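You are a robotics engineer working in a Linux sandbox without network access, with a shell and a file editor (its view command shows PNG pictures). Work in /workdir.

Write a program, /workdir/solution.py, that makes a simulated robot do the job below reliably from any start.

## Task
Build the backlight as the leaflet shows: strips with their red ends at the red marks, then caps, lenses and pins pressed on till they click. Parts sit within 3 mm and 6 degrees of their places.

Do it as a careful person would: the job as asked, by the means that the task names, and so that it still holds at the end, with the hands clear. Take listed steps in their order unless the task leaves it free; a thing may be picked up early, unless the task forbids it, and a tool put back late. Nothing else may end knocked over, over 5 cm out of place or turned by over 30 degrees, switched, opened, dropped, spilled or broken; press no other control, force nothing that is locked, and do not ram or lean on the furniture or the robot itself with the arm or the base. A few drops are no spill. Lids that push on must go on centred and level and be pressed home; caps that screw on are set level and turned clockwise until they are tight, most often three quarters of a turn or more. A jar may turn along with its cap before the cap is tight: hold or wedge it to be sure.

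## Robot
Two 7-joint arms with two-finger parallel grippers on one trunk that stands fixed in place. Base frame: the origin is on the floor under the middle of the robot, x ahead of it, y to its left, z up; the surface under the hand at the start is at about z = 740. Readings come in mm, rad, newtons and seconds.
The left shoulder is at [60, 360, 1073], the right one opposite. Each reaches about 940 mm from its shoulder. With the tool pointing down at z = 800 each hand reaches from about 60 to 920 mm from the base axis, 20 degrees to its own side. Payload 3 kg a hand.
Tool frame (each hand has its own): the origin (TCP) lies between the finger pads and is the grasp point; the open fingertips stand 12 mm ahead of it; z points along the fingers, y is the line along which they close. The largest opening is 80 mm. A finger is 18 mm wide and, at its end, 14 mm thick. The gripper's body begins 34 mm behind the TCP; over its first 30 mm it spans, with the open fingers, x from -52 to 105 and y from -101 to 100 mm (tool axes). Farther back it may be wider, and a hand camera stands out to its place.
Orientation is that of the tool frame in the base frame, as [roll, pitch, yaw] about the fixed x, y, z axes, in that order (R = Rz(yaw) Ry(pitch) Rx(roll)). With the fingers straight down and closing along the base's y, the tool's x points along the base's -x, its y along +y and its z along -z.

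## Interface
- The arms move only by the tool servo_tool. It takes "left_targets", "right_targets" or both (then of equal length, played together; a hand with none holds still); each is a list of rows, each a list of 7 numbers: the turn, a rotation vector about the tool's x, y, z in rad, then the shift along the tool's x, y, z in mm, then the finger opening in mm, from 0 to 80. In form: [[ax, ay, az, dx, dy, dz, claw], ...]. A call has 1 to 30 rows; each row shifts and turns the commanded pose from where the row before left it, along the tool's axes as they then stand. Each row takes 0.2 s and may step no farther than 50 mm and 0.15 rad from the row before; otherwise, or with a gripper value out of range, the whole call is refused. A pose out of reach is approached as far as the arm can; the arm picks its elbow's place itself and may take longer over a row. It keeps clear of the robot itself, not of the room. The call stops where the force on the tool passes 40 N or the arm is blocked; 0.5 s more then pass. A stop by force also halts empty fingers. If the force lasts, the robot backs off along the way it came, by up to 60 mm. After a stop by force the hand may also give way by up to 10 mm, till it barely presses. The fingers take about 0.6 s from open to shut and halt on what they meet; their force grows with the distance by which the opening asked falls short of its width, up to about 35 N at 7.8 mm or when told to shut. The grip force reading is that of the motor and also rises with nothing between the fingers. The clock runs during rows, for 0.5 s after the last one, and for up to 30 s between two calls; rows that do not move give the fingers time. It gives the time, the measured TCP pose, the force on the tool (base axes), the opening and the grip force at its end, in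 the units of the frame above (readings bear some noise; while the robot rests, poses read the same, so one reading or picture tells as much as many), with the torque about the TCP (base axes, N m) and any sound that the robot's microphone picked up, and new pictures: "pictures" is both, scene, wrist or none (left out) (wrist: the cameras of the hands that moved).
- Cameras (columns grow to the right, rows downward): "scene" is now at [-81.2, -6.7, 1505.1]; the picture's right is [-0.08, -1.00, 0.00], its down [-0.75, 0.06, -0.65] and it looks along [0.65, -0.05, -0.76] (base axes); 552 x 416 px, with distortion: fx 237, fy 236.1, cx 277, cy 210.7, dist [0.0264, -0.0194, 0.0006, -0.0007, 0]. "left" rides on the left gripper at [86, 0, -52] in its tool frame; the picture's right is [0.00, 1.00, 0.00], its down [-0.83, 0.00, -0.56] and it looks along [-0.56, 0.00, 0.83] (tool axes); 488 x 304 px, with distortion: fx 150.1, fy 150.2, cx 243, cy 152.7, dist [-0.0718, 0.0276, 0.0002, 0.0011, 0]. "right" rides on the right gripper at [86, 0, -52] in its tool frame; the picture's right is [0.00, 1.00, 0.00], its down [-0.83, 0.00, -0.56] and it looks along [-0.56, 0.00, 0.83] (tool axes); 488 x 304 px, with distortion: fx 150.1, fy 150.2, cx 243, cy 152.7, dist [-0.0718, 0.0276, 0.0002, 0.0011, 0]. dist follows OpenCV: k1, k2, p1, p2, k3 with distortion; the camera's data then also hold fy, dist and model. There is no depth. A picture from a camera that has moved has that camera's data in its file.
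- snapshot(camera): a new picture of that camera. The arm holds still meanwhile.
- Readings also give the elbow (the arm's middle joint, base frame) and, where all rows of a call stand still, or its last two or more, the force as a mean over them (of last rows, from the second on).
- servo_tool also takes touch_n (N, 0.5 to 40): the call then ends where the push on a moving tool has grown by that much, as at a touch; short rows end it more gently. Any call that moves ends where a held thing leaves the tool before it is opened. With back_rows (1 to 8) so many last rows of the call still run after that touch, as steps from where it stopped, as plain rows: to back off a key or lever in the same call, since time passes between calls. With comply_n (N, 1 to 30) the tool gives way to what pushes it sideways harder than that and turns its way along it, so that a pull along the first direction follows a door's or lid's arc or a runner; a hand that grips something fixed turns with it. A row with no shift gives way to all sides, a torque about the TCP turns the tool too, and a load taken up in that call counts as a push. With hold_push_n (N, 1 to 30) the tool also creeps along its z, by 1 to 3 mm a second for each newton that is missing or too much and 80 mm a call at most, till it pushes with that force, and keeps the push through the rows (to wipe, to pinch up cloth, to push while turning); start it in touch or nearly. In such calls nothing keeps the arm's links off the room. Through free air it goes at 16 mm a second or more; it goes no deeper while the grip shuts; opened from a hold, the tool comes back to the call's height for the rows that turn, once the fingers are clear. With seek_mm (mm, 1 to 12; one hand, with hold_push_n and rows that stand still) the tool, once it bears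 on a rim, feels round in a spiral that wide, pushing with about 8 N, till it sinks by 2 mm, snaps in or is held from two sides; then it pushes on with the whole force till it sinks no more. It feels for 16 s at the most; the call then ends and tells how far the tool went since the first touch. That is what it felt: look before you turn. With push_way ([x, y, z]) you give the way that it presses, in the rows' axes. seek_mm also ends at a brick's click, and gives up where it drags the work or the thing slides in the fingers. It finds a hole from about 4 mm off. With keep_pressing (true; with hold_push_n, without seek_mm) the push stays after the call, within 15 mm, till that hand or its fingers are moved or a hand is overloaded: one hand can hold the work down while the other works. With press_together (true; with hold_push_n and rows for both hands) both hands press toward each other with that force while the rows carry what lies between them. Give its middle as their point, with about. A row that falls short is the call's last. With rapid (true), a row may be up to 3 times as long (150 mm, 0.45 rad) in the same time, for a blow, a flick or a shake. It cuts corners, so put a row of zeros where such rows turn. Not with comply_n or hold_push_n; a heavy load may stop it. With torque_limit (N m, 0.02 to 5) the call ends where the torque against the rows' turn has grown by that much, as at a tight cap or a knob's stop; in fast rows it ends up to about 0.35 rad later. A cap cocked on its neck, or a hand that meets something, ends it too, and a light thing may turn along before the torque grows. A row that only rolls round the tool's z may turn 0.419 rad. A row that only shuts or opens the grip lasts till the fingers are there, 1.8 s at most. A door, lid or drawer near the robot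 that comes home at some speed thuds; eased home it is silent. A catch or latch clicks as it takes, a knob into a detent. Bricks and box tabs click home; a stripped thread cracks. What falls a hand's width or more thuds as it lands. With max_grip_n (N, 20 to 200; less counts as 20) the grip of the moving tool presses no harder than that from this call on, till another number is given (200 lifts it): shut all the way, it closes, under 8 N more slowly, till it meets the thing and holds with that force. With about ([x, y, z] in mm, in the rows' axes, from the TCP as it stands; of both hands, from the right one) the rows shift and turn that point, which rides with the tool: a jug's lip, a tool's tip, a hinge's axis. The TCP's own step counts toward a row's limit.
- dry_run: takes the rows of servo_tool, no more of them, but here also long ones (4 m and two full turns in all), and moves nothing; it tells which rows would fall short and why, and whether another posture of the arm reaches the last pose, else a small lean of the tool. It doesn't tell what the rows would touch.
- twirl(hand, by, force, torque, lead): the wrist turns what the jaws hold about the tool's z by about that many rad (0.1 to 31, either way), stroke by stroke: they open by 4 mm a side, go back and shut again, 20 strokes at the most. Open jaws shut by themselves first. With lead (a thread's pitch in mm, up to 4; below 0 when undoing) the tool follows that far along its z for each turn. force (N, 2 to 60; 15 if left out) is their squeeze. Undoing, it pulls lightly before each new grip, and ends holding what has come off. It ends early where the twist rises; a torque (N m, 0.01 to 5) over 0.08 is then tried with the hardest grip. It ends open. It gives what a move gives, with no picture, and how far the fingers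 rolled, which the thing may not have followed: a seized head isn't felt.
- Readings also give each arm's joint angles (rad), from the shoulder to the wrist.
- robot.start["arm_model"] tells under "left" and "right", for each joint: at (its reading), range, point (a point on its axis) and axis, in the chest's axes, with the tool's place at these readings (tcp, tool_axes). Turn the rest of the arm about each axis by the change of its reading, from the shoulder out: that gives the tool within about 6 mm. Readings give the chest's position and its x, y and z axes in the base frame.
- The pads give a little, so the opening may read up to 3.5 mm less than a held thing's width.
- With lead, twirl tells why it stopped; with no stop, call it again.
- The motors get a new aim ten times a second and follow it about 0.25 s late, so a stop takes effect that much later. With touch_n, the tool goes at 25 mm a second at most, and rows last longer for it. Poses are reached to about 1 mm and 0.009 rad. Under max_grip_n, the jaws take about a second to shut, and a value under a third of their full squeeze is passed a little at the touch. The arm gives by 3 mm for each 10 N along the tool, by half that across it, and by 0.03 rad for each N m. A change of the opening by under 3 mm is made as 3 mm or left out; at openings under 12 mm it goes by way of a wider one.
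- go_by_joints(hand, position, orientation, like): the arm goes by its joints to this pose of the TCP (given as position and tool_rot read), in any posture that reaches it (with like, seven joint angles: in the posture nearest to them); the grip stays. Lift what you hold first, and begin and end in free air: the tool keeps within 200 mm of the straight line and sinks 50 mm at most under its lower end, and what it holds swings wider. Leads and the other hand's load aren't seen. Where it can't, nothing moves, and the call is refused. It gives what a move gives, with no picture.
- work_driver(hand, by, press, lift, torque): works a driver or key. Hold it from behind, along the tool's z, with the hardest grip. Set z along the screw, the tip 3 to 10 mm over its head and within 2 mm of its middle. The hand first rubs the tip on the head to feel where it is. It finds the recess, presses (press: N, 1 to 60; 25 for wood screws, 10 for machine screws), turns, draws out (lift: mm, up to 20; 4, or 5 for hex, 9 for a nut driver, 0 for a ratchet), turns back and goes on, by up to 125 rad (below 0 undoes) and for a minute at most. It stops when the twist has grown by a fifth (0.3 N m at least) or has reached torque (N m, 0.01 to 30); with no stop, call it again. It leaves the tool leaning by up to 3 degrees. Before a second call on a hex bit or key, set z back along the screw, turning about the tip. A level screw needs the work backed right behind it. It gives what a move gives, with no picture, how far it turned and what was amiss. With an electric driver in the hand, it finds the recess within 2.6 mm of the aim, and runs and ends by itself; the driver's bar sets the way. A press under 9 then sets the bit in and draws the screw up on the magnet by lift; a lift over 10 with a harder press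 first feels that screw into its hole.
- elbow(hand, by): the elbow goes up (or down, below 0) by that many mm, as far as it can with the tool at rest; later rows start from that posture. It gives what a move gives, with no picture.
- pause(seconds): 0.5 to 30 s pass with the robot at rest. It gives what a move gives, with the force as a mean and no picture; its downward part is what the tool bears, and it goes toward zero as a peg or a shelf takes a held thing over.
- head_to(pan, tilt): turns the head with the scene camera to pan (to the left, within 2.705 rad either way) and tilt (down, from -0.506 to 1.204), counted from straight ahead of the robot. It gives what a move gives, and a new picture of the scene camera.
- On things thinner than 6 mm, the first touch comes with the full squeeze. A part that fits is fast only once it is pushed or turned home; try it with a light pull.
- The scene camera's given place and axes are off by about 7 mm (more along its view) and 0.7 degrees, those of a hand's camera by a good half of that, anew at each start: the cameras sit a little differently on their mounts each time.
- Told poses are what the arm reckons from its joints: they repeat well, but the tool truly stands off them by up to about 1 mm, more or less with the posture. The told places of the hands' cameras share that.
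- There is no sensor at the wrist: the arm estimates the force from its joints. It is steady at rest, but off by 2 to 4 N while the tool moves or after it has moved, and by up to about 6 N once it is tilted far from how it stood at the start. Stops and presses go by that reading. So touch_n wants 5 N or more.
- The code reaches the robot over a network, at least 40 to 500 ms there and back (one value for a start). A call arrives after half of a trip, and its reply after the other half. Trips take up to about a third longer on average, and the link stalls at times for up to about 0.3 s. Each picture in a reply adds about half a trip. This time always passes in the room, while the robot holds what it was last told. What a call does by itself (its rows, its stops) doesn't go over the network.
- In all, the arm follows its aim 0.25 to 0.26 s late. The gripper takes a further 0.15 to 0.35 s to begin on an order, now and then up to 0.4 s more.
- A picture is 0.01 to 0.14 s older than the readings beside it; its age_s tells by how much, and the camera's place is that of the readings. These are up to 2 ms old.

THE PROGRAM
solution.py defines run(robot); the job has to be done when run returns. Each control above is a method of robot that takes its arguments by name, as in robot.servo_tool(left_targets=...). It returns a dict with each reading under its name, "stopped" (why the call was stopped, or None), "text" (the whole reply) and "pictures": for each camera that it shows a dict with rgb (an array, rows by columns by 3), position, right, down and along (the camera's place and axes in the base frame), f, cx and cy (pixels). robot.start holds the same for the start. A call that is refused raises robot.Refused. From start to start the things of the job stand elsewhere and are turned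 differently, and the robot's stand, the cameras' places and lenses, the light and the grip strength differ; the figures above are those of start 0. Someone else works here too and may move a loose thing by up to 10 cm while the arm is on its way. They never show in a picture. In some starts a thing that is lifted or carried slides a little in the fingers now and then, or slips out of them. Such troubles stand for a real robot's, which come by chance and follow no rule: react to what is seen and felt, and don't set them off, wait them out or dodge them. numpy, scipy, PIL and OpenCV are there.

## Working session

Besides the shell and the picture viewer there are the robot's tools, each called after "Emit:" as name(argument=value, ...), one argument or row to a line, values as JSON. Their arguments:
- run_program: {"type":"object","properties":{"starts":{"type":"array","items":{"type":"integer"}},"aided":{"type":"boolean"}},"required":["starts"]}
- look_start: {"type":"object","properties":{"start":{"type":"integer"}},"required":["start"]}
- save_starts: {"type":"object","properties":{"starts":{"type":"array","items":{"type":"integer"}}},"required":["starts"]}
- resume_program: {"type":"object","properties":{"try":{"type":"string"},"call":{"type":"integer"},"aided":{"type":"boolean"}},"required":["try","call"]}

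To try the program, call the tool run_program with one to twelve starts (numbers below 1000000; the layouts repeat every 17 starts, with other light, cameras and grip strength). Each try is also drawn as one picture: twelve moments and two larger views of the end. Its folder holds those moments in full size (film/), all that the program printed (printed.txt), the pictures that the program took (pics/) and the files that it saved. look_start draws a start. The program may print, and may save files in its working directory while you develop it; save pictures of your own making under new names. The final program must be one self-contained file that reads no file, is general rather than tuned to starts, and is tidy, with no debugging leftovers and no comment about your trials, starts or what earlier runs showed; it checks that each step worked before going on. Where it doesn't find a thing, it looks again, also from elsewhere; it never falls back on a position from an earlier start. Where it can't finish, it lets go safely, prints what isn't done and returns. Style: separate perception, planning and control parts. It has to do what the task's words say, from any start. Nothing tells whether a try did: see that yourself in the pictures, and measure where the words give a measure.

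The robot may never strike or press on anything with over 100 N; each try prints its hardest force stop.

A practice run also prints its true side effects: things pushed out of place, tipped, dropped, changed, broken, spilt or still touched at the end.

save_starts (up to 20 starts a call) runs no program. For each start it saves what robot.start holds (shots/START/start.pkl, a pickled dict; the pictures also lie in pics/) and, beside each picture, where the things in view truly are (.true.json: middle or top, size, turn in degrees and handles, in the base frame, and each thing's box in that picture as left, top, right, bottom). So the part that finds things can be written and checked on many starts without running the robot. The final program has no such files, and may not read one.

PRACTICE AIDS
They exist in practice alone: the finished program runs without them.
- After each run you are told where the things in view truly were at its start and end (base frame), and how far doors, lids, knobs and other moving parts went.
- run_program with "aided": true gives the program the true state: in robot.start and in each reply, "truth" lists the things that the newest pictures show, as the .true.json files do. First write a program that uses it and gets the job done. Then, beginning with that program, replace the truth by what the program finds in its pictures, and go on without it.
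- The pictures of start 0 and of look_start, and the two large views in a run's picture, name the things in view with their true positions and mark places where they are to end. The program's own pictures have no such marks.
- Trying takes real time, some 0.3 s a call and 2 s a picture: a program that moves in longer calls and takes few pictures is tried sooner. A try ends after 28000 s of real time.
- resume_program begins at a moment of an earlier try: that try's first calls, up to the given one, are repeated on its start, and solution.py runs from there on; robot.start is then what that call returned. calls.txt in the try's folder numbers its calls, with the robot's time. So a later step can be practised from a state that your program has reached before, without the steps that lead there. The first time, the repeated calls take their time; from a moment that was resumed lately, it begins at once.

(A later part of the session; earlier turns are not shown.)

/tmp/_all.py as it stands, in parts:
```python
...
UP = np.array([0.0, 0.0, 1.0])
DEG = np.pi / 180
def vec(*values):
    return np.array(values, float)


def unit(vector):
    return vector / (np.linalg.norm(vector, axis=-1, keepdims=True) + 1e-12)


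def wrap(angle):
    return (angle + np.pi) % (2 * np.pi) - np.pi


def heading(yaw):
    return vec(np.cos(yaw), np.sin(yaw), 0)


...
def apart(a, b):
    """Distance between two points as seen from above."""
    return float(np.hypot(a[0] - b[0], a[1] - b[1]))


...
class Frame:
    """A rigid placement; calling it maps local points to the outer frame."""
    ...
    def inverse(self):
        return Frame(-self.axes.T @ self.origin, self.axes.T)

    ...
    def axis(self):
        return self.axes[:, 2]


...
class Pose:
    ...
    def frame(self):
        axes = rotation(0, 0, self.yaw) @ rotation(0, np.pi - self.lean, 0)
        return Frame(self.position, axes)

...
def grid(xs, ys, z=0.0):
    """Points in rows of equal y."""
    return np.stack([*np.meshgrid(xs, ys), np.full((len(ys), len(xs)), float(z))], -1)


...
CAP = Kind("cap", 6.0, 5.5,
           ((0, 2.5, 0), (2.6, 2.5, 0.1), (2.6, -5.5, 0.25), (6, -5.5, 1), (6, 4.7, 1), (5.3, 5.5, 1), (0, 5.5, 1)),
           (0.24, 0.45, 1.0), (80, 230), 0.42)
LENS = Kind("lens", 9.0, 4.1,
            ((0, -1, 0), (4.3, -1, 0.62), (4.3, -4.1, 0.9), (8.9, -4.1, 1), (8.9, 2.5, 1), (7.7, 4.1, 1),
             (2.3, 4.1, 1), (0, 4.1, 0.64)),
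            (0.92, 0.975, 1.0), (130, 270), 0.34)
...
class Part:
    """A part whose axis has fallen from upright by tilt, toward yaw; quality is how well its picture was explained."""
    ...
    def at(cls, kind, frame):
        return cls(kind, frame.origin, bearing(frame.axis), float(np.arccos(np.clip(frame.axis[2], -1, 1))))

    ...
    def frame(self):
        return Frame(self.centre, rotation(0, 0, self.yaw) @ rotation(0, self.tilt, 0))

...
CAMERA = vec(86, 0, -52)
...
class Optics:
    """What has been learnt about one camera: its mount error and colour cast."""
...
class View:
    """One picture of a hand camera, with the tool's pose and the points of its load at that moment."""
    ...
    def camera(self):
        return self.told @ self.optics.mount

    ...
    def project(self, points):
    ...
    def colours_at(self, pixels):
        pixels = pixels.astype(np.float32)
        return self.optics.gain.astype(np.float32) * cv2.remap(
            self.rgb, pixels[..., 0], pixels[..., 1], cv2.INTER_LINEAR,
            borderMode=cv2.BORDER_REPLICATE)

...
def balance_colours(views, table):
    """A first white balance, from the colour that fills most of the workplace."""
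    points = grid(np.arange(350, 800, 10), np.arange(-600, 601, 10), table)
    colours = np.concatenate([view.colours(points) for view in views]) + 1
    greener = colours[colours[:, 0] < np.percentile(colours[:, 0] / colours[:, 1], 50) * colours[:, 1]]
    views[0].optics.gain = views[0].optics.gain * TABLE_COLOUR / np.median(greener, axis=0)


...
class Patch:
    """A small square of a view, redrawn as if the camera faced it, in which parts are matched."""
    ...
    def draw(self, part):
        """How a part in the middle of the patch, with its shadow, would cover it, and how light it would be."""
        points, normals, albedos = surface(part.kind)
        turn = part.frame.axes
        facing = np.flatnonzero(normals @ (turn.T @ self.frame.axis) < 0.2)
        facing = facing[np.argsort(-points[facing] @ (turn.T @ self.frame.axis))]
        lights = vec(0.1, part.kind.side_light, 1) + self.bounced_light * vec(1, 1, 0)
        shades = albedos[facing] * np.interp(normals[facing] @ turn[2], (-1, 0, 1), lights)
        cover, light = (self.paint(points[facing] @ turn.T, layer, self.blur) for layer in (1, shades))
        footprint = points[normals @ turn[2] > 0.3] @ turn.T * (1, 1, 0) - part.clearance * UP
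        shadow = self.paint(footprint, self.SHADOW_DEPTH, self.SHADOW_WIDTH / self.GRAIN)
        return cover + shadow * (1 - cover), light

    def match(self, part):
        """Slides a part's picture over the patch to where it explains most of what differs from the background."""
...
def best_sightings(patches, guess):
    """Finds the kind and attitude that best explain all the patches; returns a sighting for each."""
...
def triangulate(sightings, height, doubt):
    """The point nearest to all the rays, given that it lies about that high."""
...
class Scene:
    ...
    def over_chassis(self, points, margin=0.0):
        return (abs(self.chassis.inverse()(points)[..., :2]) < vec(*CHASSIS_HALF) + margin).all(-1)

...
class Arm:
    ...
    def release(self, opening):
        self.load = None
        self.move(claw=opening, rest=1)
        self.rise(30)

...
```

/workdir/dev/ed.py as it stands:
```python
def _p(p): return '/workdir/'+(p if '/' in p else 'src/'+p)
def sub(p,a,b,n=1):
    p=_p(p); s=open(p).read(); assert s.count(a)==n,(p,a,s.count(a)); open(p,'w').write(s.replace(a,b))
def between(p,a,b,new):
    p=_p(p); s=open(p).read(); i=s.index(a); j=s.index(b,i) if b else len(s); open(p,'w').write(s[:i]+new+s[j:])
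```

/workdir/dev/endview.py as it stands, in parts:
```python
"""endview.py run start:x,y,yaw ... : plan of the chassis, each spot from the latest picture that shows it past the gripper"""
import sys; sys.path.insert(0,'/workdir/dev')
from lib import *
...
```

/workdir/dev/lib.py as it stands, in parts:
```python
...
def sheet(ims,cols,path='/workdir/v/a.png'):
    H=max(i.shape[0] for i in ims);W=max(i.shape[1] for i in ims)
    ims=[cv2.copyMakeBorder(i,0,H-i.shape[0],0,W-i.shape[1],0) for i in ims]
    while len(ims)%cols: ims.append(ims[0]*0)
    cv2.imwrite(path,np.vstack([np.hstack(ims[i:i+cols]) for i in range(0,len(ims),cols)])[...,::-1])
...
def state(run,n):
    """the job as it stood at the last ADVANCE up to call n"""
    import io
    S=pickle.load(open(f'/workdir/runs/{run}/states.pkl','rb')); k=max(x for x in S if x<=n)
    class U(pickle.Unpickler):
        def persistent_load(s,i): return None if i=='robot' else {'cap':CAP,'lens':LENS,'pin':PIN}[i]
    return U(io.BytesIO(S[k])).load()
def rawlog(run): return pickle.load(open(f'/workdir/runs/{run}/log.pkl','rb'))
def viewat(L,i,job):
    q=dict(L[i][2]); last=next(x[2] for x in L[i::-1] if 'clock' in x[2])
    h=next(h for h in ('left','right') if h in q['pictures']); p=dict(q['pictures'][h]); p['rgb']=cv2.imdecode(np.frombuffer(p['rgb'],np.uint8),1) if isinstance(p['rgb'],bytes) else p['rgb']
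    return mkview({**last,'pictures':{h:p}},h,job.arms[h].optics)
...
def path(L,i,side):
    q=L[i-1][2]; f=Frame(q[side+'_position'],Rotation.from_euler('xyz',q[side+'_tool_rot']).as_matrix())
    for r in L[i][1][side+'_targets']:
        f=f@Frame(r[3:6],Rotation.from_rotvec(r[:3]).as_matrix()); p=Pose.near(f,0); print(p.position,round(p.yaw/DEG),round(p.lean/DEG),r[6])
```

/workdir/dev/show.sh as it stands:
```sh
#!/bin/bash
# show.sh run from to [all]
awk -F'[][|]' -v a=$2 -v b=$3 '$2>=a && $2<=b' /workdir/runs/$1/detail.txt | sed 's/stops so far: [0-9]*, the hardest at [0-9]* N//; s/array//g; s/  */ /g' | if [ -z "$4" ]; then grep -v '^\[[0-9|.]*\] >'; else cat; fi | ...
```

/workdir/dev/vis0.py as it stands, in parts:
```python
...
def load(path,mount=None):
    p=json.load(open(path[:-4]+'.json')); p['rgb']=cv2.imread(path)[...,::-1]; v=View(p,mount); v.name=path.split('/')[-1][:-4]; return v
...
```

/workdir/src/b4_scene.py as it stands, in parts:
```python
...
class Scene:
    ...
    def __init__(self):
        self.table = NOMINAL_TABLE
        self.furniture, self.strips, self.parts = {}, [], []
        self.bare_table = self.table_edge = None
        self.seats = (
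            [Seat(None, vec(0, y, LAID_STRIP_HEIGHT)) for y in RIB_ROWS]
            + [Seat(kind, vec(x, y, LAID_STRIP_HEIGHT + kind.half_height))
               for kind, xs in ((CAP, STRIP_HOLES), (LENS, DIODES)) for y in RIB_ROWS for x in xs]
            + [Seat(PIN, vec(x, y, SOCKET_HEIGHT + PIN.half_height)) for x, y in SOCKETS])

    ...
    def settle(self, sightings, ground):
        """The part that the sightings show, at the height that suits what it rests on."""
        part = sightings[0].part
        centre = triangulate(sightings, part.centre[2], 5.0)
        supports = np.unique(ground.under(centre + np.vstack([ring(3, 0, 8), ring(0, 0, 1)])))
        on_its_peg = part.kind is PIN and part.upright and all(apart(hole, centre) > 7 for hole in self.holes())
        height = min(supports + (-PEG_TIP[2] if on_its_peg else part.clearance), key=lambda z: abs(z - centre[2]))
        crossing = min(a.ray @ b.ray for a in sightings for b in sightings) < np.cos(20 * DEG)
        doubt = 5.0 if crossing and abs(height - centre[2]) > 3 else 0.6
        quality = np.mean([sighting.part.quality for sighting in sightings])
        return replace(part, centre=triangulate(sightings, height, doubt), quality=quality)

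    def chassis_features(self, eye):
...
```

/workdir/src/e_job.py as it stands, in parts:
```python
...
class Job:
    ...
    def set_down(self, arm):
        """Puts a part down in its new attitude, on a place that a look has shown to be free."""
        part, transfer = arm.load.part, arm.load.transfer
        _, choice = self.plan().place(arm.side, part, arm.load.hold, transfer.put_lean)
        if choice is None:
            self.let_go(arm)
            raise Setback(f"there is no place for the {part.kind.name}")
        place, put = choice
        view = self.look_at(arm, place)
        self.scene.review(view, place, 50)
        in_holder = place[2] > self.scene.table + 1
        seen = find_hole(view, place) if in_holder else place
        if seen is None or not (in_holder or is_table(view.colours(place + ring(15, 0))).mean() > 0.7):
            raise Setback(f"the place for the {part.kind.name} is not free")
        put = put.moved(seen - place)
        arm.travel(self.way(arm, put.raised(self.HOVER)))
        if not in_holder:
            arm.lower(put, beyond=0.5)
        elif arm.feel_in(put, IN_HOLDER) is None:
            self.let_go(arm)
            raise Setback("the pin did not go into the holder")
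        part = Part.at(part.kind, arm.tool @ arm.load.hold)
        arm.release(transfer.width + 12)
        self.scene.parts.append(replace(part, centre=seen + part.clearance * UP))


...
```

View /workdir/v/a.png

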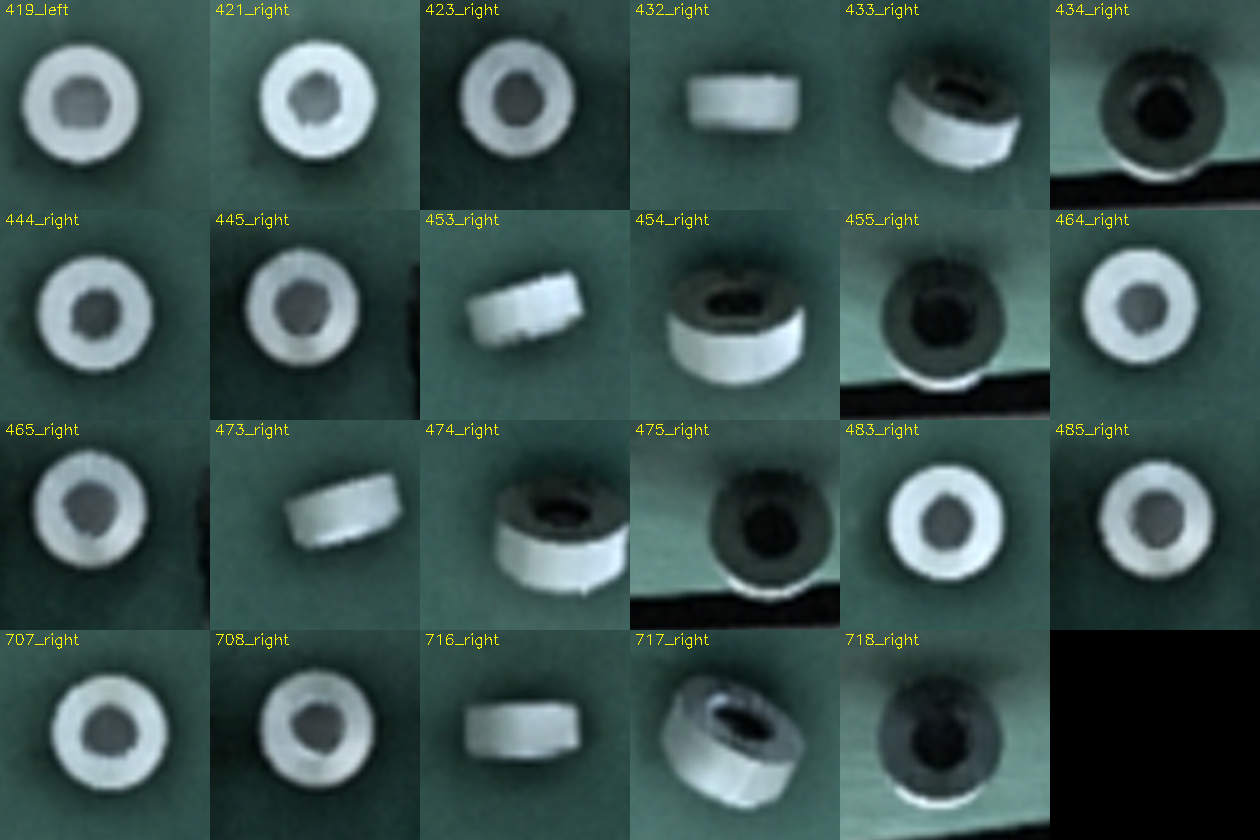

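```bash
cd /workdir; cat > /tmp/d.py <<'E'
import sys; sys.path.insert(0,'/workdir/dev')
from lib import *
CAM=Frame(CAMERA,np.array([[0,1,0],[-.829,0,-.559],[-.559,0,.829]]).T)
O=Optics(); O.calibrated=True
def view(png):
    p=json.load(open(png[:-3]+'json')); p['rgb']=cv2.imread(png)[...,::-1]
    v=View(p,O,Frame(),30); v.tool=v.told@CAM.inverse(); return v
D='/workdir/runs/025_start134/pics/'
balance_colours([view(D+f'{n}_right.png') for n in (623,624,625,626)],740); print(O.gain)
for ns,p in (((432,433,434),(360,40)),((453,454,455),(360,0)),((716,717,718),(400,-40))):
    V=[view(D+f'{n}_right.png') for n in ns]; g=Part(LENS,vec(*p,749))
    for sel in ([0],[0,1],[0,1,2]):
        P=[Patch(V[i],g,7) for i in sel]; b=best_sightings(P,g); q=b[0].part
        alt=[x.match(replace(q,yaw=q.yaw+np.pi)) for x in P]
        print(ns,sel,q.kind.name,round(q.tilt/DEG),round(wrap(q.yaw)/DEG),[(round(s.gain/1e3),round(float(s.part.quality),2)) for s in b],'alt',[(round(s.gain/1e3),round(float(s.part.quality),2)) for s in alt])
E
python3 /tmp/d.py; sed -n 60,140p dev/lib.py; ls dev
```

```text
[1.13 1.06 1.06]
(432, 433, 434) [0] lens 90 -34 [(4206, 0.95)] alt [(4215, 0.95)]
(432, 433, 434) [0, 1] lens 90 -29 [(4193, 0.95), (3504, 0.76)] alt [(4173, 0.94), (3252, 0.7)]
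(432, 433, 434) [0, 1, 2] lens 90 -29 [(4193, 0.95), (3504, 0.76), (1502, 0.49)] alt [(4173, 0.94), (3252, 0.7), (1464, 0.52)]
(453, 454, 455) [0] lens 90 148 [(6151, 0.92)] alt [(6060, 0.91)]
(453, 454, 455) [0, 1] lens 90 -28 [(6084, 0.91), (3956, 0.74)] alt [(6140, 0.92), (3657, 0.69)]
(453, 454, 455) [0, 1, 2] lens 90 -28 [(6084, 0.91), (3956, 0.74), (1967, 0.5)] alt [(6140, 0.92), (3657, 0.69), (1864, 0.51)]
(716, 717, 718) [0] lens 90 123 [(4034, 0.91)] alt [(3994, 0.9)]
(716, 717, 718) [0, 1] lens 90 -56 [(3999, 0.91), (3056, 0.83)] alt [(4026, 0.91), (2750, 0.74)]
(716, 717, 718) [0, 1, 2] lens 90 -55 [(3999, 0.91), (3056, 0.83), (1739, 0.61)] alt [(4026, 0.91), (2750, 0.74), (1564, 0.55)]
        x=x+d
    sd=np.sqrt(np.diag(np.linalg.inv(H)))
    print(' '.join(f'{n}={a:.2f}±{b:.2f}' for n,a,b in zip(names,x,sd)),'n',len(M),'med',np.median(abs(M-J@d)).round(2))
    return dict(zip(names,x))

def recal(run):
    """optics, scene after the calibration of a run of the whole job"""
    import os
    c=f'/tmp/cal_{run}.pkl'
    L=loadlog(run)
    if os.path.exists(c): return (L,*pickle.load(open(c,'rb')))
    import re
    D=open(f'/workdir/runs/{run}/detail.txt').read()
    m=re.findall(r'\[(\d+)\|[\d.]+\] SURVEY table ([\d.]+)',D); n,table=int(m[1][0]),float(m[1][1])
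    O={h:Optics() for h in ('left','right')}; V=views(L[:n+1],O); V={k:v for k,v in V.items() if k[0]>0}
    by={h:[v for (i,s),v in V.items() if s==h] for h in O}
    for h in O: balance_colours(by[h][:4],740)
    sc=Scene(); sc.furniture=find_furniture(by['left'][:4]+by['right'][:4],740); sc.table=table
    for h in O: calibrate(by[h],Frame.level((*sc.chassis.origin[:2],table),sc.chassis.yaw))
    sc.survey(by['left']+by['right'])
    pickle.dump((O,sc),open(c,'wb')); return L,O,sc

def state(run,n):
    """the job as it stood at the last ADVANCE up to call n"""
    import io
    S=pickle.load(open(f'/workdir/runs/{run}/states.pkl','rb')); k=max(x for x in S if x<=n)
    class U(pickle.Unpickler):
        def persistent_load(s,i): return None if i=='robot' else {'cap':CAP,'lens':LENS,'pin':PIN}[i]
    return U(io.BytesIO(S[k])).load()
def rawlog(run): return pickle.load(open(f'/workdir/runs/{run}/log.pkl','rb'))
def viewat(L,i,job):
    q=dict(L[i][2]); last=next(x[2] for x in L[i::-1] if 'clock' in x[2])
    h=next(h for h in ('left','right') if h in q['pictures']); p=dict(q['pictures'][h]); p['rgb']=cv2.imdecode(np.frombuffer(p['rgb'],np.uint8),1) if isinstance(p['rgb'],bytes) else p['rgb']
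    return mkview({**last,'pictures':{h:p}},h,job.arms[h].optics)
def crop(view,point,r,k,marks=()):
    im=cv2.resize((view.rgb*view.optics.gain).clip(0,255).astype(np.uint8),None,fx=k,fy=k,interpolation=cv2.INTER_CUBIC)
    for P in marks:
        for p in view.project(np.reshape(P,(-1,3))): cv2.circle(im,tuple(((p+.5)*k*16).astype(int).tolist()),14,(255,0,255),-1,cv2.LINE_AA,4)
    return cv2.getRectSubPix(im,(int(2*r*k),int(2*r*k)),tuple(((view.project(point)+.5)*k).tolist()))

def path(L,i,side):
    q=L[i-1][2]; f=Frame(q[side+'_position'],Rotation.from_euler('xyz',q[side+'_tool_rot']).as_matrix())
    for r in L[i][1][side+'_targets']:
        f=f@Frame(r[3:6],Rotation.from_rotvec(r[:3]).as_matrix()); p=Pose.near(f,0); print(p.position,round(p.yaw/DEG),round(p.lean/DEG),r[6])
base0.py
c1.py
cal5L.pkl
close.py
data.py
e1.py
e2.py
e3.py
ed.py
endview.py
gal.py
gripstat.py
harness.py
lay.py
lensstat.py
lib.py
m1.py
m2.py
m3.py
m4.py
m5.py
m6.py
m7.py
mk.sh
mont.py
plans.py
q.py
seats.py
show.sh
snaps.py
t1.py
t2.py
t3.py
t4.py
t5.py
t6.py
t7.py
t8.py
t9.py
vis0.py
x0.py
x1.py
x2.py
x3.py
xd.py
xj.py
xp.py
xq.py
```

```bash
cd /workdir; cat > dev/edge.py <<'E'
"""collects the views of lenses and caps on their sides, labelled by how the part lay after it was stood up"""
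import sys; sys.path.insert(0,'/workdir/dev')
from lib import *
import re,os
out=[]
for f in sorted(glob.glob('/workdir/runs/01[6-9]*/detail.txt')+glob.glob('/workdir/runs/02*/detail.txt')):
    run=f.split('/')[-2]; D=open(f).read().split('\n'); L=None
    for i,l in enumerate(D):
        m=re.match(r'\[(\d+)\|[\d.]+\]\s+examine (\d) (lens|cap)\[([^\]]*)\] t90 y(-?\d+) q([\d.]+).* T (\w+) d\[([^\]]*)\] t(\d+)',l)
        if not m or m[3]!=m[7] or abs(int(m[9])-90)>10: continue
        nxt=D[i+1:i+30]
        if not nxt or 'lower' not in nxt[0]: continue
        after=None
        for j,x in enumerate(nxt):
            if '!!' in x: break
            k=re.search(r'INSPECT \w+ (\w+)\[.* T \w+ d\[[^\]]*\] t(\d+)',x)
            if k: after=int(k[2]) if any('SET DOWN' in y for y in nxt[:j]) else None; break
        n=int(m[1]); L=L or rawlog(run)
        try: job=state(run,n)
        except Exception as e: continue
        idx=[j for j in range(n,max(0,n-14),-1) if L[j][2]['pictures']][:int(m[2])][::-1]
        V=[viewat(L,j,job) for j in idx]
        for v in V: v.rgb=v.rgb.astype(np.uint8)
        out.append(dict(run=run,n=n,kind=m[3],centre=np.array(m[4].split(),float),yaw=int(m[5])*DEG,after=after,views=V,inch=bool(job.scene.over_chassis(np.array(m[4].split(),float)))))
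pickle.dump(out,open('/tmp/edge.pkl','wb'))
import collections
print(collections.Counter((o['kind'],o['after'],o['inch']) for o in out))
print([(o['run'],o['n'],o['kind']) for o in out if o['after'] and o['after']>150])
E
python3 dev/edge.py
```

```text
Traceback (most recent call last):
  File "/workdir/dev/edge.py", line 18, in <module>
    n=int(m[1]); L=L or rawlog(run)
                        ~~~~~~^^^^^
  File "/workdir/dev/lib.py", line 89, in rawlog
    def rawlog(run): return pickle.load(open(f'/workdir/runs/{run}/log.pkl','rb'))
                                        ~~~~^^^^^^^^^^^^^^^^^^^^^^^^^^^^^^^^^^^^^
FileNotFoundError: [Errno 2] No such file or directory: '/workdir/runs/017_start37/log.pkl'
```

```bash
cd /workdir; sed -i "s|run=f.split('/')\[-2\]; D=open(f).read().split('\\\\n'); L=None|run=f.split('/')[-2]; D=open(f).read().split('\\\\n'); L=None\n    if not os.path.exists(f'/workdir/runs/{run}/log.pkl'): continue|" dev/edge.py; python3 dev/edge.py
```

```text
Counter({('lens', 0, False): 18, ('cap', 0, False): 12, ('lens', 180, False): 10, ('lens', 90, False): 7, ('cap', 85, False): 7, ('cap', None, False): 7, ('lens', 95, False): 1, ('lens', 0, True): 1, ('cap', 85, True): 1, ('cap', 180, False): 1})
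[('017_start48', 331, 'lens'), ('017_start48', 386, 'lens'), ('020_start52', 277, 'lens'), ('020_start65', 295, 'lens'), ('022_start71', 216, 'cap'), ('022_start71', 528, 'lens'), ('022_start80', 318, 'lens'), ('022_start84', 333, 'lens'), ('022_start84', 353, 'lens'), ('022_start86', 364, 'lens'), ('022_start86', 384, 'lens')]
```

```bash
cd /workdir; cat > /tmp/e.py <<'E'
import sys; sys.path.insert(0,'/workdir/dev')
from lib import *
out=pickle.load(open('/tmp/edge.pkl','rb')); kind=sys.argv[1]
rows=[]
for o in out:
    if o['kind']!=kind: continue
    K=LENS if kind=='lens' else CAP
    part=Part(K,o['centre'],o['yaw'],np.pi/2)
    for v in o['views']:
        v.rgb=v.rgb.astype(np.float32)
        c=unit(v.camera.origin-part.centre)@part.frame.axis
        if abs(c)<0.3: continue
        st=np.arange(-11,11.01,.2); P=part.frame(grid(st,st,np.sign(c)*K.half_height))
        col=v.colours_at(v.project(P)); r=np.hypot(*np.meshgrid(st,st)); g=col.mean(-1)
        face=np.median(g[(r>K.radius*.6)&(r<K.radius*.8)]); dark=((1-g/face)[r<K.radius*.55]).mean()
        rows.append((dark,face,c,o,col))
rows.sort(key=lambda r:r[0]); ims=[]
for dark,face,c,o,col in rows:
    im=(255*(col/255).clip(0,1)**.6).astype(np.uint8).copy()
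    cv2.putText(im,f"{dark:.2f} {c:+.1f} {o['after']}",(1,10),0,.36,(255,255,0),1); cv2.putText(im,f"{o['run'][9:]}:{o['n']} f{face:.0f}",(1,107),0,.36,(255,255,0),1); ims.append(im)
sheet(ims,11)
E
python3 /tmp/e.py lens
```

```text
(no output)
```

View /workdir/v/a.png

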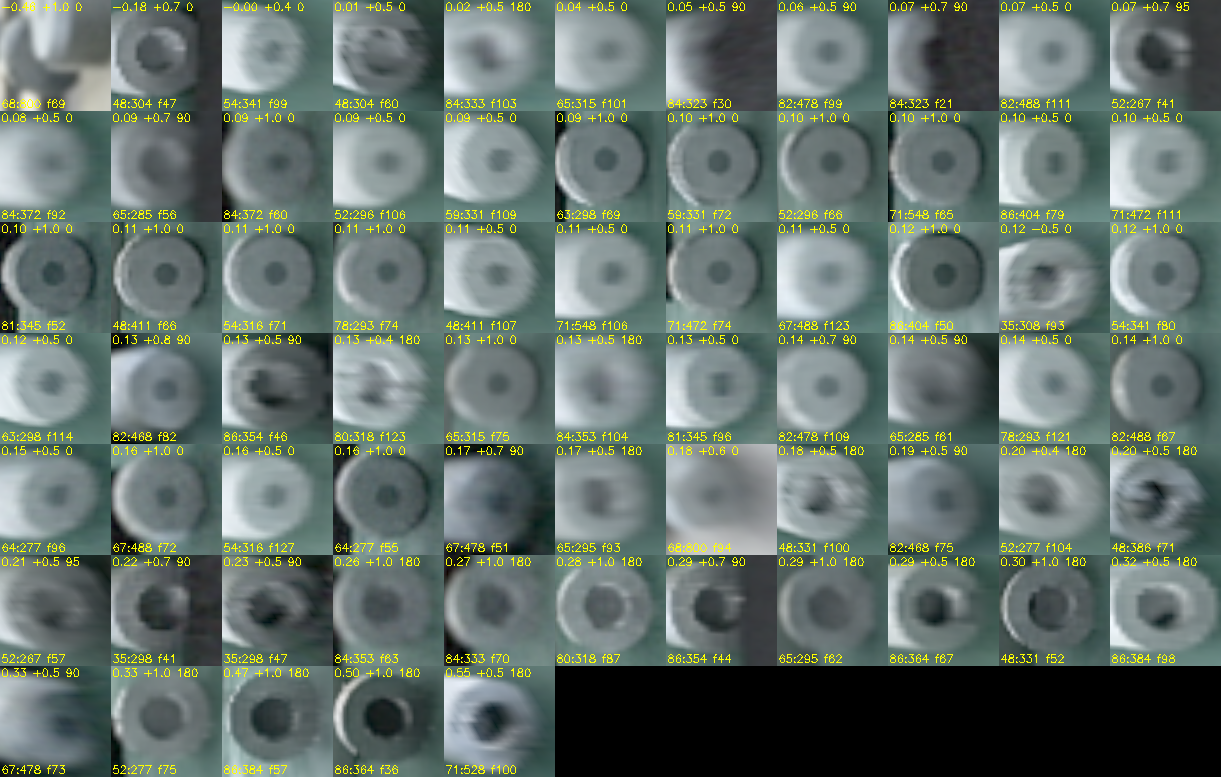

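```bash
cd /workdir; cat > dev/facing.py <<'E'
import sys; sys.path.insert(0,'/workdir/dev')
from lib import *
import _all
out=[o for o in pickle.load(open('/tmp/edge.pkl','rb')) if o['after'] in (0,180) and o['kind']==sys.argv[1] and not o['inch'] and (o['run'],o['n'])!=('017_start48',304)]
CAM=Frame(CAMERA,np.array([[0,1,0],[-.829,0,-.559],[-.559,0,.829]]).T)
O=Optics(); O.calibrated=True; O.gain=vec(1.13,1.06,1.06)
def view(png):
    p=json.load(open(png[:-3]+'json')); p['rgb']=cv2.imread(png)[...,::-1]
    v=View(p,O,Frame(),30); v.tool=v.told@CAM.inverse(); return v
K=LENS if sys.argv[1]=='lens' else CAP
if K is LENS:
    for ns,p,y in (((432,433,434),(360,40),-29),((453,454,455),(360,0),-28),((716,717,718),(400,-40),-55)):
        out.append(dict(run='025_start134',n=ns[0],centre=vec(*p,749),yaw=y*DEG,after=180,views=[view(f'/workdir/runs/025_start134/pics/{n}_right.png') for n in ns]))
for o in out:
    for v in o['views']: v.rgb=v.rgb.astype(np.float32)
    true=heading(o['yaw']+np.pi*(o['after']==180)); g=Part(K,o['centre']); res=[]
    P=[Patch(v,g,6) for v in o['views']]
    for m in (2,len(P)):
        b=best_sightings(P[:m],g); q=b[0].part; alt=sum(x.match(replace(q,yaw=q.yaw+np.pi)).gain for x in P[:m]); s=sum(x.gain for x in b)
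        res.append(f"{'ok ' if q.frame.axis@true>.9 else 'BAD'} {q.kind.name} t{q.tilt/DEG:.0f} {100*(s-alt)/s:4.1f}% q{[round(float(x.part.quality),2) for x in b]}")
    print(o['run'][4:],o['n'],o['after'],*res,sep=' | ')
E
python3 - <<'E'
import sys; sys.path.insert(0,'/workdir/dev')
from ed import *
sub('b3_parts.py','''        shades = albedos[facing] * np.interp(normals[facing] @ turn[2], (-1, 0, 1), lights)
''','''        # The wall of a hollow is shaded even where it faces up.
        hollow = (normals * points)[facing, :2].sum(1) < 0
        skyward = np.minimum(normals[facing] @ turn[2], ~hollow)
        shades = albedos[facing] * np.interp(skyward, (-1, 0, 1), lights)
''')
E
python3 dev/facing.py lens; python3 dev/facing.py cap
```

```text
start35 | 308 | 0 | ok  lens t90  1.6% q[0.95, 0.87] | ok  lens t90  1.0% q[0.95, 0.87, 0.98]
start48 | 331 | 180 | BAD lens t90  0.3% q[0.93, 0.9] | ok  lens t90  0.8% q[0.93, 0.89, 0.63]
start48 | 386 | 180 | ok  lens t90  1.8% q[0.94, 0.9] | ok  lens t90  1.6% q[0.94, 0.9, 0.95]
start48 | 411 | 0 | ok  lens t90  3.4% q[0.95, 0.91] | ok  lens t90  3.6% q[0.95, 0.91, 0.53]
start54 | 316 | 0 | ok  lens t90  4.4% q[0.98, 0.93] | ok  lens t90  4.5% q[0.97, 0.94, 0.6]
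start54 | 341 | 0 | ok  lens t90  4.3% q[0.97, 0.95] | ok  lens t90  7.7% q[0.97, 0.95, 0.87]
start67 | 488 | 0 | ok  lens t90  4.3% q[0.98, 0.92] | ok  lens t90  5.1% q[0.98, 0.92, 0.58]
start52 | 277 | 180 | ok  lens t90  0.3% q[0.97, 0.85] | ok  lens t90  1.8% q[0.97, 0.85, 0.48]
start52 | 296 | 0 | ok  lens t90  4.3% q[0.98, 0.93] | ok  lens t90  4.3% q[0.98, 0.93, 0.51]
start59 | 331 | 0 | ok  lens t90  2.3% q[0.96, 0.93] | ok  lens t90  2.6% q[0.96, 0.93, 0.5]
start63 | 298 | 0 | ok  lens t90  2.9% q[0.94, 0.93] | ok  lens t90  3.4% q[0.94, 0.93, 0.49]
start64 | 277 | 0 | ok  lens t90  3.3% q[0.97, 0.96] | ok  lens t90  3.8% q[0.97, 0.96, 0.34]
start65 | 295 | 180 | ok  lens t90  0.3% q[0.98, 0.92] | ok  lens t90  1.7% q[0.98, 0.92, 0.67]
start65 | 315 | 0 | ok  lens t90  4.1% q[0.99, 0.94] | ok  lens t90  4.7% q[0.99, 0.94, 0.58]
start78 | 293 | 0 | ok  lens t90  3.9% q[0.98, 0.92] | ok  lens t90  4.8% q[0.97, 0.93, 0.77]
start71 | 472 | 0 | ok  lens t90  4.3% q[0.97, 0.93] | ok  lens t90  4.0% q[0.97, 0.93, 0.25]
start71 | 528 | 180 | BAD lens t90  0.5% q[0.94, 0.9] | BAD lens t90  0.3% q[0.94, 0.9, 0.94]
start71 | 548 | 0 | ok  lens t90  3.4% q[0.96, 0.93] | ok  lens t90  3.5% q[0.96, 0.93, 0.42]
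start80 | 318 | 180 | BAD lens t90  0.4% q[0.95, 0.88] | ok  lens t90  2.2% q[0.95, 0.87, 0.67]
start81 | 345 | 0 | ok  lens t90  4.0% q[0.96, 0.95] | ok  lens t90  4.4% q[0.96, 0.95, 0.46]
start82 | 488 | 0 | ok  lens t90  5.0% q[0.98, 0.94] | ok  lens t90  6.1% q[0.97, 0.94, 0.66]
start84 | 333 | 180 | ok  lens t90  1.0% q[0.98, 0.91] | ok  lens t90  2.4% q[0.98, 0.91, 0.43]
start84 | 353 | 180 | ok  lens t90  0.3% q[0.98, 0.92] | ok  lens t90  1.7% q[0.98, 0.92, 0.54]
start84 | 372 | 0 | ok  lens t90  4.7% q[1.0, 0.96] | ok  lens t90  5.6% q[1.0, 0.96, 0.56]
start86 | 364 | 180 | ok  lens t90  3.2% q[0.97, 0.93] | ok  lens t90  3.8% q[0.97, 0.93, 0.67]
start86 | 384 | 180 | ok  lens t90  2.6% q[0.96, 0.87] | ok  lens t90  3.1% q[0.96, 0.87, 0.7]
start86 | 404 | 0 | ok  lens t90  2.2% q[0.96, 0.95] | ok  lens t90  3.6% q[0.96, 0.95, 0.68]
start134 | 432 | 180 | ok  lens t90  6.0% q[0.94, 0.85] | ok  lens t90  4.8% q[0.94, 0.85, 0.52]
start134 | 453 | 180 | ok  lens t90  5.2% q[0.92, 0.84] | ok  lens t90  4.4% q[0.92, 0.84, 0.54]
start134 | 716 | 180 | ok  lens t90  2.7% q[0.91, 0.87] | ok  lens t90  1.7% q[0.91, 0.87, 0.59]
start48 | 173 | 0 | ok  cap t90  1.1% q[0.94, 0.9] | ok  cap t90  2.6% q[0.94, 0.9, 0.86]
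start54 | 159 | 0 | ok  cap t90  1.5% q[0.95, 0.95] | ok  cap t90  2.9% q[0.95, 0.95, 0.88]
start67 | 317 | 0 | ok  cap t90  0.8% q[0.95, 0.94] | ok  cap t90  1.1% q[0.95, 0.94, 0.86]
start53 | 163 | 0 | BAD cap t90 -0.1% q[0.95, 0.94] | ok  cap t90  0.2% q[0.95, 0.94, 0.96]
start55 | 160 | 0 | ok  cap t90  1.7% q[0.95, 0.9] | ok  cap t90  3.8% q[0.95, 0.9, 0.83]
start65 | 123 | 0 | ok  cap t90  0.4% q[0.92, 0.84] | ok  cap t90  1.2% q[0.92, 0.84, 0.65]
start70 | 185 | 0 | ok  cap t90  1.8% q[0.95, 0.89] | ok  cap t90  3.5% q[0.95, 0.89, 0.9]
start71 | 168 | 0 | ok  cap t90  1.7% q[0.95, 0.94] | ok  cap t90  3.1% q[0.95, 0.94, 0.99, 0.86]
start71 | 216 | 180 | BAD cap t90  0.7% q[0.97, 0.96] | BAD cap t90  0.5% q[0.97, 0.96, 0.87]
start71 | 269 | 0 | ok  cap t90  1.0% q[0.97, 0.96] | ok  cap t90  1.7% q[0.97, 0.96, 0.8]
start72 | 151 | 0 | ok  cap t90  1.5% q[0.96, 0.9] | ok  cap t90  4.0% q[0.96, 0.9, 0.87]
start82 | 208 | 0 | ok  cap t90  1.2% q[0.96, 0.96] | ok  cap t90  1.6% q[0.96, 0.96, 0.88]
start82 | 265 | 0 | ok  cap t90  1.1% q[0.94, 0.94] | ok  cap t90  2.9% q[0.94, 0.94, 0.87]
```

```bash
cd /workdir; python3 - <<'E'
import sys; sys.path.insert(0,'/workdir/dev')
from ed import *
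sub('b4_scene.py','''        self.bare_table = self.table_edge = None
''','''        self.bare_table = self.table_edge = self.half_turned = None
''')
sub('b4_scene.py','''        return replace(part, centre=triangulate(sightings, height, doubt), quality=quality)
''','''        return self.as_remembered(replace(part, centre=triangulate(sightings, height, doubt), quality=quality))

    def as_remembered(self, part):
        """A part on its side looks much alike from both ends, so one that was just stood there keeps its facing."""
        known = self.half_turned
        if (known and known.kind is part.kind and apart(known.centre, part.centre) < 20
                and known.frame.axis @ part.frame.axis < -0.8):
            return replace(part, yaw=part.yaw + np.pi, tilt=np.pi - part.tilt)
        return part
''')
sub('e_job.py','''        part = Part.at(part.kind, arm.tool @ arm.load.hold)
        arm.release(transfer.width + 12)
        self.scene.parts.append(replace(part, centre=seen + part.clearance * UP))
''','''        placed = Part.at(part.kind, arm.tool @ arm.load.hold)
        placed.centre = seen + placed.clearance * UP
        arm.release(transfer.width + 12)
        self.scene.parts.append(placed)
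        self.scene.half_turned = placed if part.inverted and not placed.inverted else None
''')
E
cat >> dev/lensstat.py <<'E'
import itertools
for run,g in itertools.groupby(rows,key=lambda r:r['run']): print(run,*[f"{r['z']:.1f}/l{r['lean']}"+('F' if r.get('fail') else 'a' if r.get('above') else '') for r in g])
E
python3 dev/lensstat.py | tail -14; for a in "022_start77 180 215" "022_start86 234 262" "022_start86 296 325"; do W=190 dev/show.sh $a | grep -v chassis; echo; done
```

```text
021_start70 1.0/l0 0.8/l0 1.0/l0 1.7/l0 1.4/l0 0.8/l0 1.4/l0 0.6/l0 1.1/l20
021_start78 0.6/l0 0.8/l0 1.0/l0 1.5/l0 -0.6/l0 0.4/l0 0.8/l0 1.4/l0 0.9/l0a
022_start71 1.4/l0 0.8/l0 1.1/l0 1.7/l0 0.6/l0 0.7/l0a 1.0/l0a 0.6/l0a 0.7/l0
022_start72 0.5/l10 0.7/l0 0.9/l0a 0.3/l0 0.7/l0 1.0/l0a 1.0/l-10a 0.4/l0 1.3/l10
022_start74 0.5/l0 0.5/l0 0.9/l0 1.2/l0 2.0/l0 1.0/l0 0.9/l0 -0.6/l20 0.4/l0
022_start75 0.8/l0 0.6/l0 0.1/l0a 1.1/l0a -0.0/l0 0.8/l0 0.9/l0 0.8/l0 1.2/l10
022_start76 0.8/l0 0.9/l0a 1.2/l0 1.2/l0 1.0/l0 0.5/l0 0.7/l0 0.2/l0 0.4/l0
022_start77 1.8/l0F 1.0/l0 0.3/l0 1.2/l0 1.2/l0 1.0/l0a 0.8/l0 0.3/l0 0.3/l10
022_start80 0.9/l0 0.7/l0 0.8/l0 0.6/l0 0.7/l0 0.6/l0 0.3/l0 0.5/l20 0.5/l0
022_start81 0.3/l0 1.1/l0 0.5/l0 0.6/l0 1.0/l0 0.9/l0 1.1/l0 1.0/l0 0.8/l0
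022_start82 1.7/l0 0.7/l0 0.8/l0 0.9/l0a 1.5/l0 1.2/l-30a 0.4/l-10 2.7/l10 1.0/l20
022_start83 0.3/l0 0.6/l0 0.2/l0 0.9/l0 0.4/l0 0.9/l0 0.0/l0 1.0/l-20 1.1/l0
022_start84 0.7/l0 1.1/l0 2.0/l10a 0.2/l0 1.5/l0a 1.0/l0 1.0/l0 0.8/l0 0.8/l20
022_start86 0.8/l0 -0.4/l0 0.9/l0 1.1/l0F 0.7/l0 1.7/l20F 0.9/l0 0.5/l10 0.8/l0 1.0/l0
[180|415.9] examine 2 lens[571.7 78.4 744.2] t0 y0 q0.95 q [0.99, 0.91] T cap d[ -82.7 -103.4 14.8] t0 y26.0
[181|418.6] lower left (572,78,753.7 y0 l0) over -0.1 xy [ 0.3 -0.4] yaw 0.26 F [-2. 0.8 -0.1] 
[182|420.1] grip 16.4 [0.3 0. 9.4] seating
[184|425.2] lower left (610,-80,767.1 y0 l0) over 1.8 xy [1.1 0.2] yaw -0.21 F [-2.4 0.2 0.3] touch 
[193|433.6] PRESS 27 4/3@1.8 7/3@1.8 11/5@1.8 13/4@1.8 16/5@1.6 19/4@1.4 21/4@1.2 24/4@1.1 27/3@1.0 xy [ 2. -0.2] op 16.4
[196|437.9] FROM ABOVE
[198|441.8] lower left (612,-80,773.8 y-0 l0) over 2.5 xy [0.4 0.1] yaw -0.0 F [-2.3 -0.4 -0.3] touch 
[211|454.1] PRESS 45 2/4@2.4 6/4@2.3 9/5@2.3 12/5@2.2 16/6@2.1 19/7@2.1 20/5@2.0 24/6@2.0 27/5@2.0 30/7@1.8 33/7@1.8 36/4@1.8 0/2@2.1# xy [0.7 0.1] op 0.0
[213|456.7] !! Trying again: the lens did not click.

[234|520.7] lower left (757,178,766.3 y75 l0) over 0.1 xy [0.5 0.8] yaw 0.09 F [-0.7 -0.6 -0.4] CLICK
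[235|522.2] grip 16.2 [0.9 0. 9.6] seating
[237|528.5] lower left (518,-110,767.8 y0 l0) over 2.0 xy [0.6 0.5] yaw 0.26 F [-1.3 -0.3 3.8] 
[245|535.3] PRESS 27 8/2@1.9 11/2@1.9 13/2@1.1 16/3@0.7 18/4@0.4 21/3@0.4 25/5@0.3 28/4@-0.1 xy [ 1.7 -0.3] op 16.5
[248|539.7] FROM ABOVE
[250|543.3] lower left (519,-110,774.3 y0 l0) over 2.0 xy [-0.1 -0.2] yaw 0.0 F [-0.8 -1.2 -0.1] touch 
[262|553.9] PRESS 45 4/3@1.6 8/3@1.1 9/2@1.1 13/3@1.0 17/5@1.0 20/4@0.8 24/5@0.8 27/4@0.8 31/6@0.7 34/5@0.7 38/7@0.7 3/2@1.7# xy [ 0.8 -1.5] op 2.3

[296|650.4] lower left (893,254,756.1 y-30 l20) over -0.2 xy [ 0.3 -0.3] yaw -0.09 F [-0.6 -1.5 -2.9] CLICK
[297|651.9] grip 16.5 [ 5.3 0. 10.2] seating
[299|659.1] lower left (426,-68,769.8 y-150 l20) over 1.7 xy [ 1.2 -0. ] yaw 0.02 F [ 0.1 -0.8 -3.1] touch 
[306|665.1] PRESS 27 2/1@1.7 8/3@1.7 12/1@1.7 16/3@1.6 19/2@0.5 24/3@0.5 30/5@0.4 xy [ 2. -0.2] op 16.5
[309|669.3] FROM ABOVE
[311|673.3] lower left (430,-68,774.5 y-150 l0) over 1.6 xy [-1.1 0.1] yaw 0.07 F [ 0. -1.7 -1.7] touch 
[320|681.2] PRESS 45 2/1@1.4 7/3@1.2 10/4@1.2 15/4@1.1 19/5@1.0 24/5@1.0 28/5@0.9 34/5@0.9 1/2@1.5# xy [-2.5 -1.4] op 9.9
[322|683.8] !! Trying again: the lens did not click.
```

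```bash
cd /workdir; cat > dev/lensxy.py <<'E'
import re,glob,numpy as np,sys
rows=[]
for f in sorted(glob.glob('/workdir/runs/019*/detail.txt')+glob.glob('/workdir/runs/02*/detail.txt')):
    L=open(f).read().split('\n'); kind=None; seating=False; cur=None
    for l in L:
        if 'ADVANCE' in l: kind=l.split()[-1]; seating=False; cur=None
        if ' grip ' in l: seating='seating' in l
        if kind==sys.argv[1] and seating:
            m=re.search(r'lower (\w+) \((\S+?),(\S+?),\S+ y\S+ l(\S+)\) over (\S+) xy \[([^\]]*)\]',l)
            if m and cur is None:
                sh=np.array([60,360 if m[1]=='left' else -360]); o=np.array([float(m[2]),float(m[3])])-sh; r=np.linalg.norm(o); o/=r
                R=np.array([o,[-o[1],o[0]]])
                cur=dict(run=f.split('/')[-2],call=l.split('|')[0][1:],over=float(m[5]),R=R,r=r,t=R@np.array(m[6].split(),float),e=None,done=False,touch='touch' in l); rows.append(cur)
            elif m: cur['done']=True
            if cur and 'PRESS' in l and not cur['done']:
                cur['e']=cur['R']@np.array(re.search(r'xy \[([^\]]*)\]',l)[1].split(),float)
            if cur and 'FROM ABOVE' in l: cur['above']=True
            if cur and 'did not click' in l: cur['fail']=True
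rows=[r for r in rows if r['e'] is not None]; np.set_printoptions(precision=1,suppress=True)
for name,sel in (('ok',[r for r in rows if not r.get('above')]),('above',[r for r in rows if r.get('above') and not r.get('fail')])):
    T=np.array([r['t'] for r in sel]);E=np.array([r['e'] for r in sel])
    print(name,len(sel),'touch',T.mean(0).round(2),T.std(0).round(2),'end',E.mean(0).round(2),E.std(0).round(2),'|end| pct',np.percentile(np.linalg.norm(E,axis=1),(50,75,90,97,100)))
for r in rows:
    if r.get('fail') or np.linalg.norm(r['e'])>1.6: print(r['run'],r['call'],round(r['r']),r['over'],r['t'],r['e'],'FAIL' if r.get('fail') else 'above' if r.get('above') else '')
E
python3 dev/lensxy.py lens; python3 dev/lensxy.py cap | head -12
```

```text
ok 218 touch [0.4 0.1] [0.4 0.3] end [0.4 0. ] [0.4 0.4] |end| pct [0.6 0.8 1.  1.3 1.6]
above 23 touch [ 0.3 -0.1] [0.3 0.3] end [ 0.7 -0.1] [0.4 0.4] |end| pct [0.8 0.9 1.1 1.4 1.9]
020_start57 336 543 2.1 [ 0.2 -0.9] [ 0.6 -1. ] FAIL
020_start63 311 542 1.4 [ 0.9 -0.6] [ 2.1 -0.4] FAIL
020_start68 221 637 1.9 [ 0.2 -0.3] [ 0.1 -0.6] FAIL
020_start68 306 595 1.9 [ 0.1 -0.1] [-0.2 -0.1] FAIL
020_start68 390 636 2.2 [0.3 0.1] [ 0.5 -0.3] FAIL
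020_start68 515 595 0.7 [ 0.6 -0.1] [ 0.3 -0.8] FAIL
020_start68 588 637 1.5 [-0.5  0.1] [-0.5 -0.4] FAIL
020_start68 759 595 2.1 [0.5 0.1] [ 0.7 -0.3] FAIL
022_start77 184 704 1.8 [0.7 0.8] [1.7 1.1] FAIL
022_start84 216 793 2.4 [-0.   0.3] [1.7 0.9] above
022_start86 237 656 2.0 [0.1 0.8] [1.4 1. ] FAIL
022_start86 299 563 1.7 [0.8 0.9] [1.5 1.4] FAIL
ok 156 touch [ 0.2 -0. ] [0.3 0.4] end [-0.1  0. ] [0.5 0.5] |end| pct [0.5 0.8 1.  1.2 1.6]
above 10 touch [ 0.5 -0.1] [0.6 0.3] end [ 0.3 -0. ] [0.3 0.4] |end| pct [0.6 0.9 0.9 1.  1. ]
```

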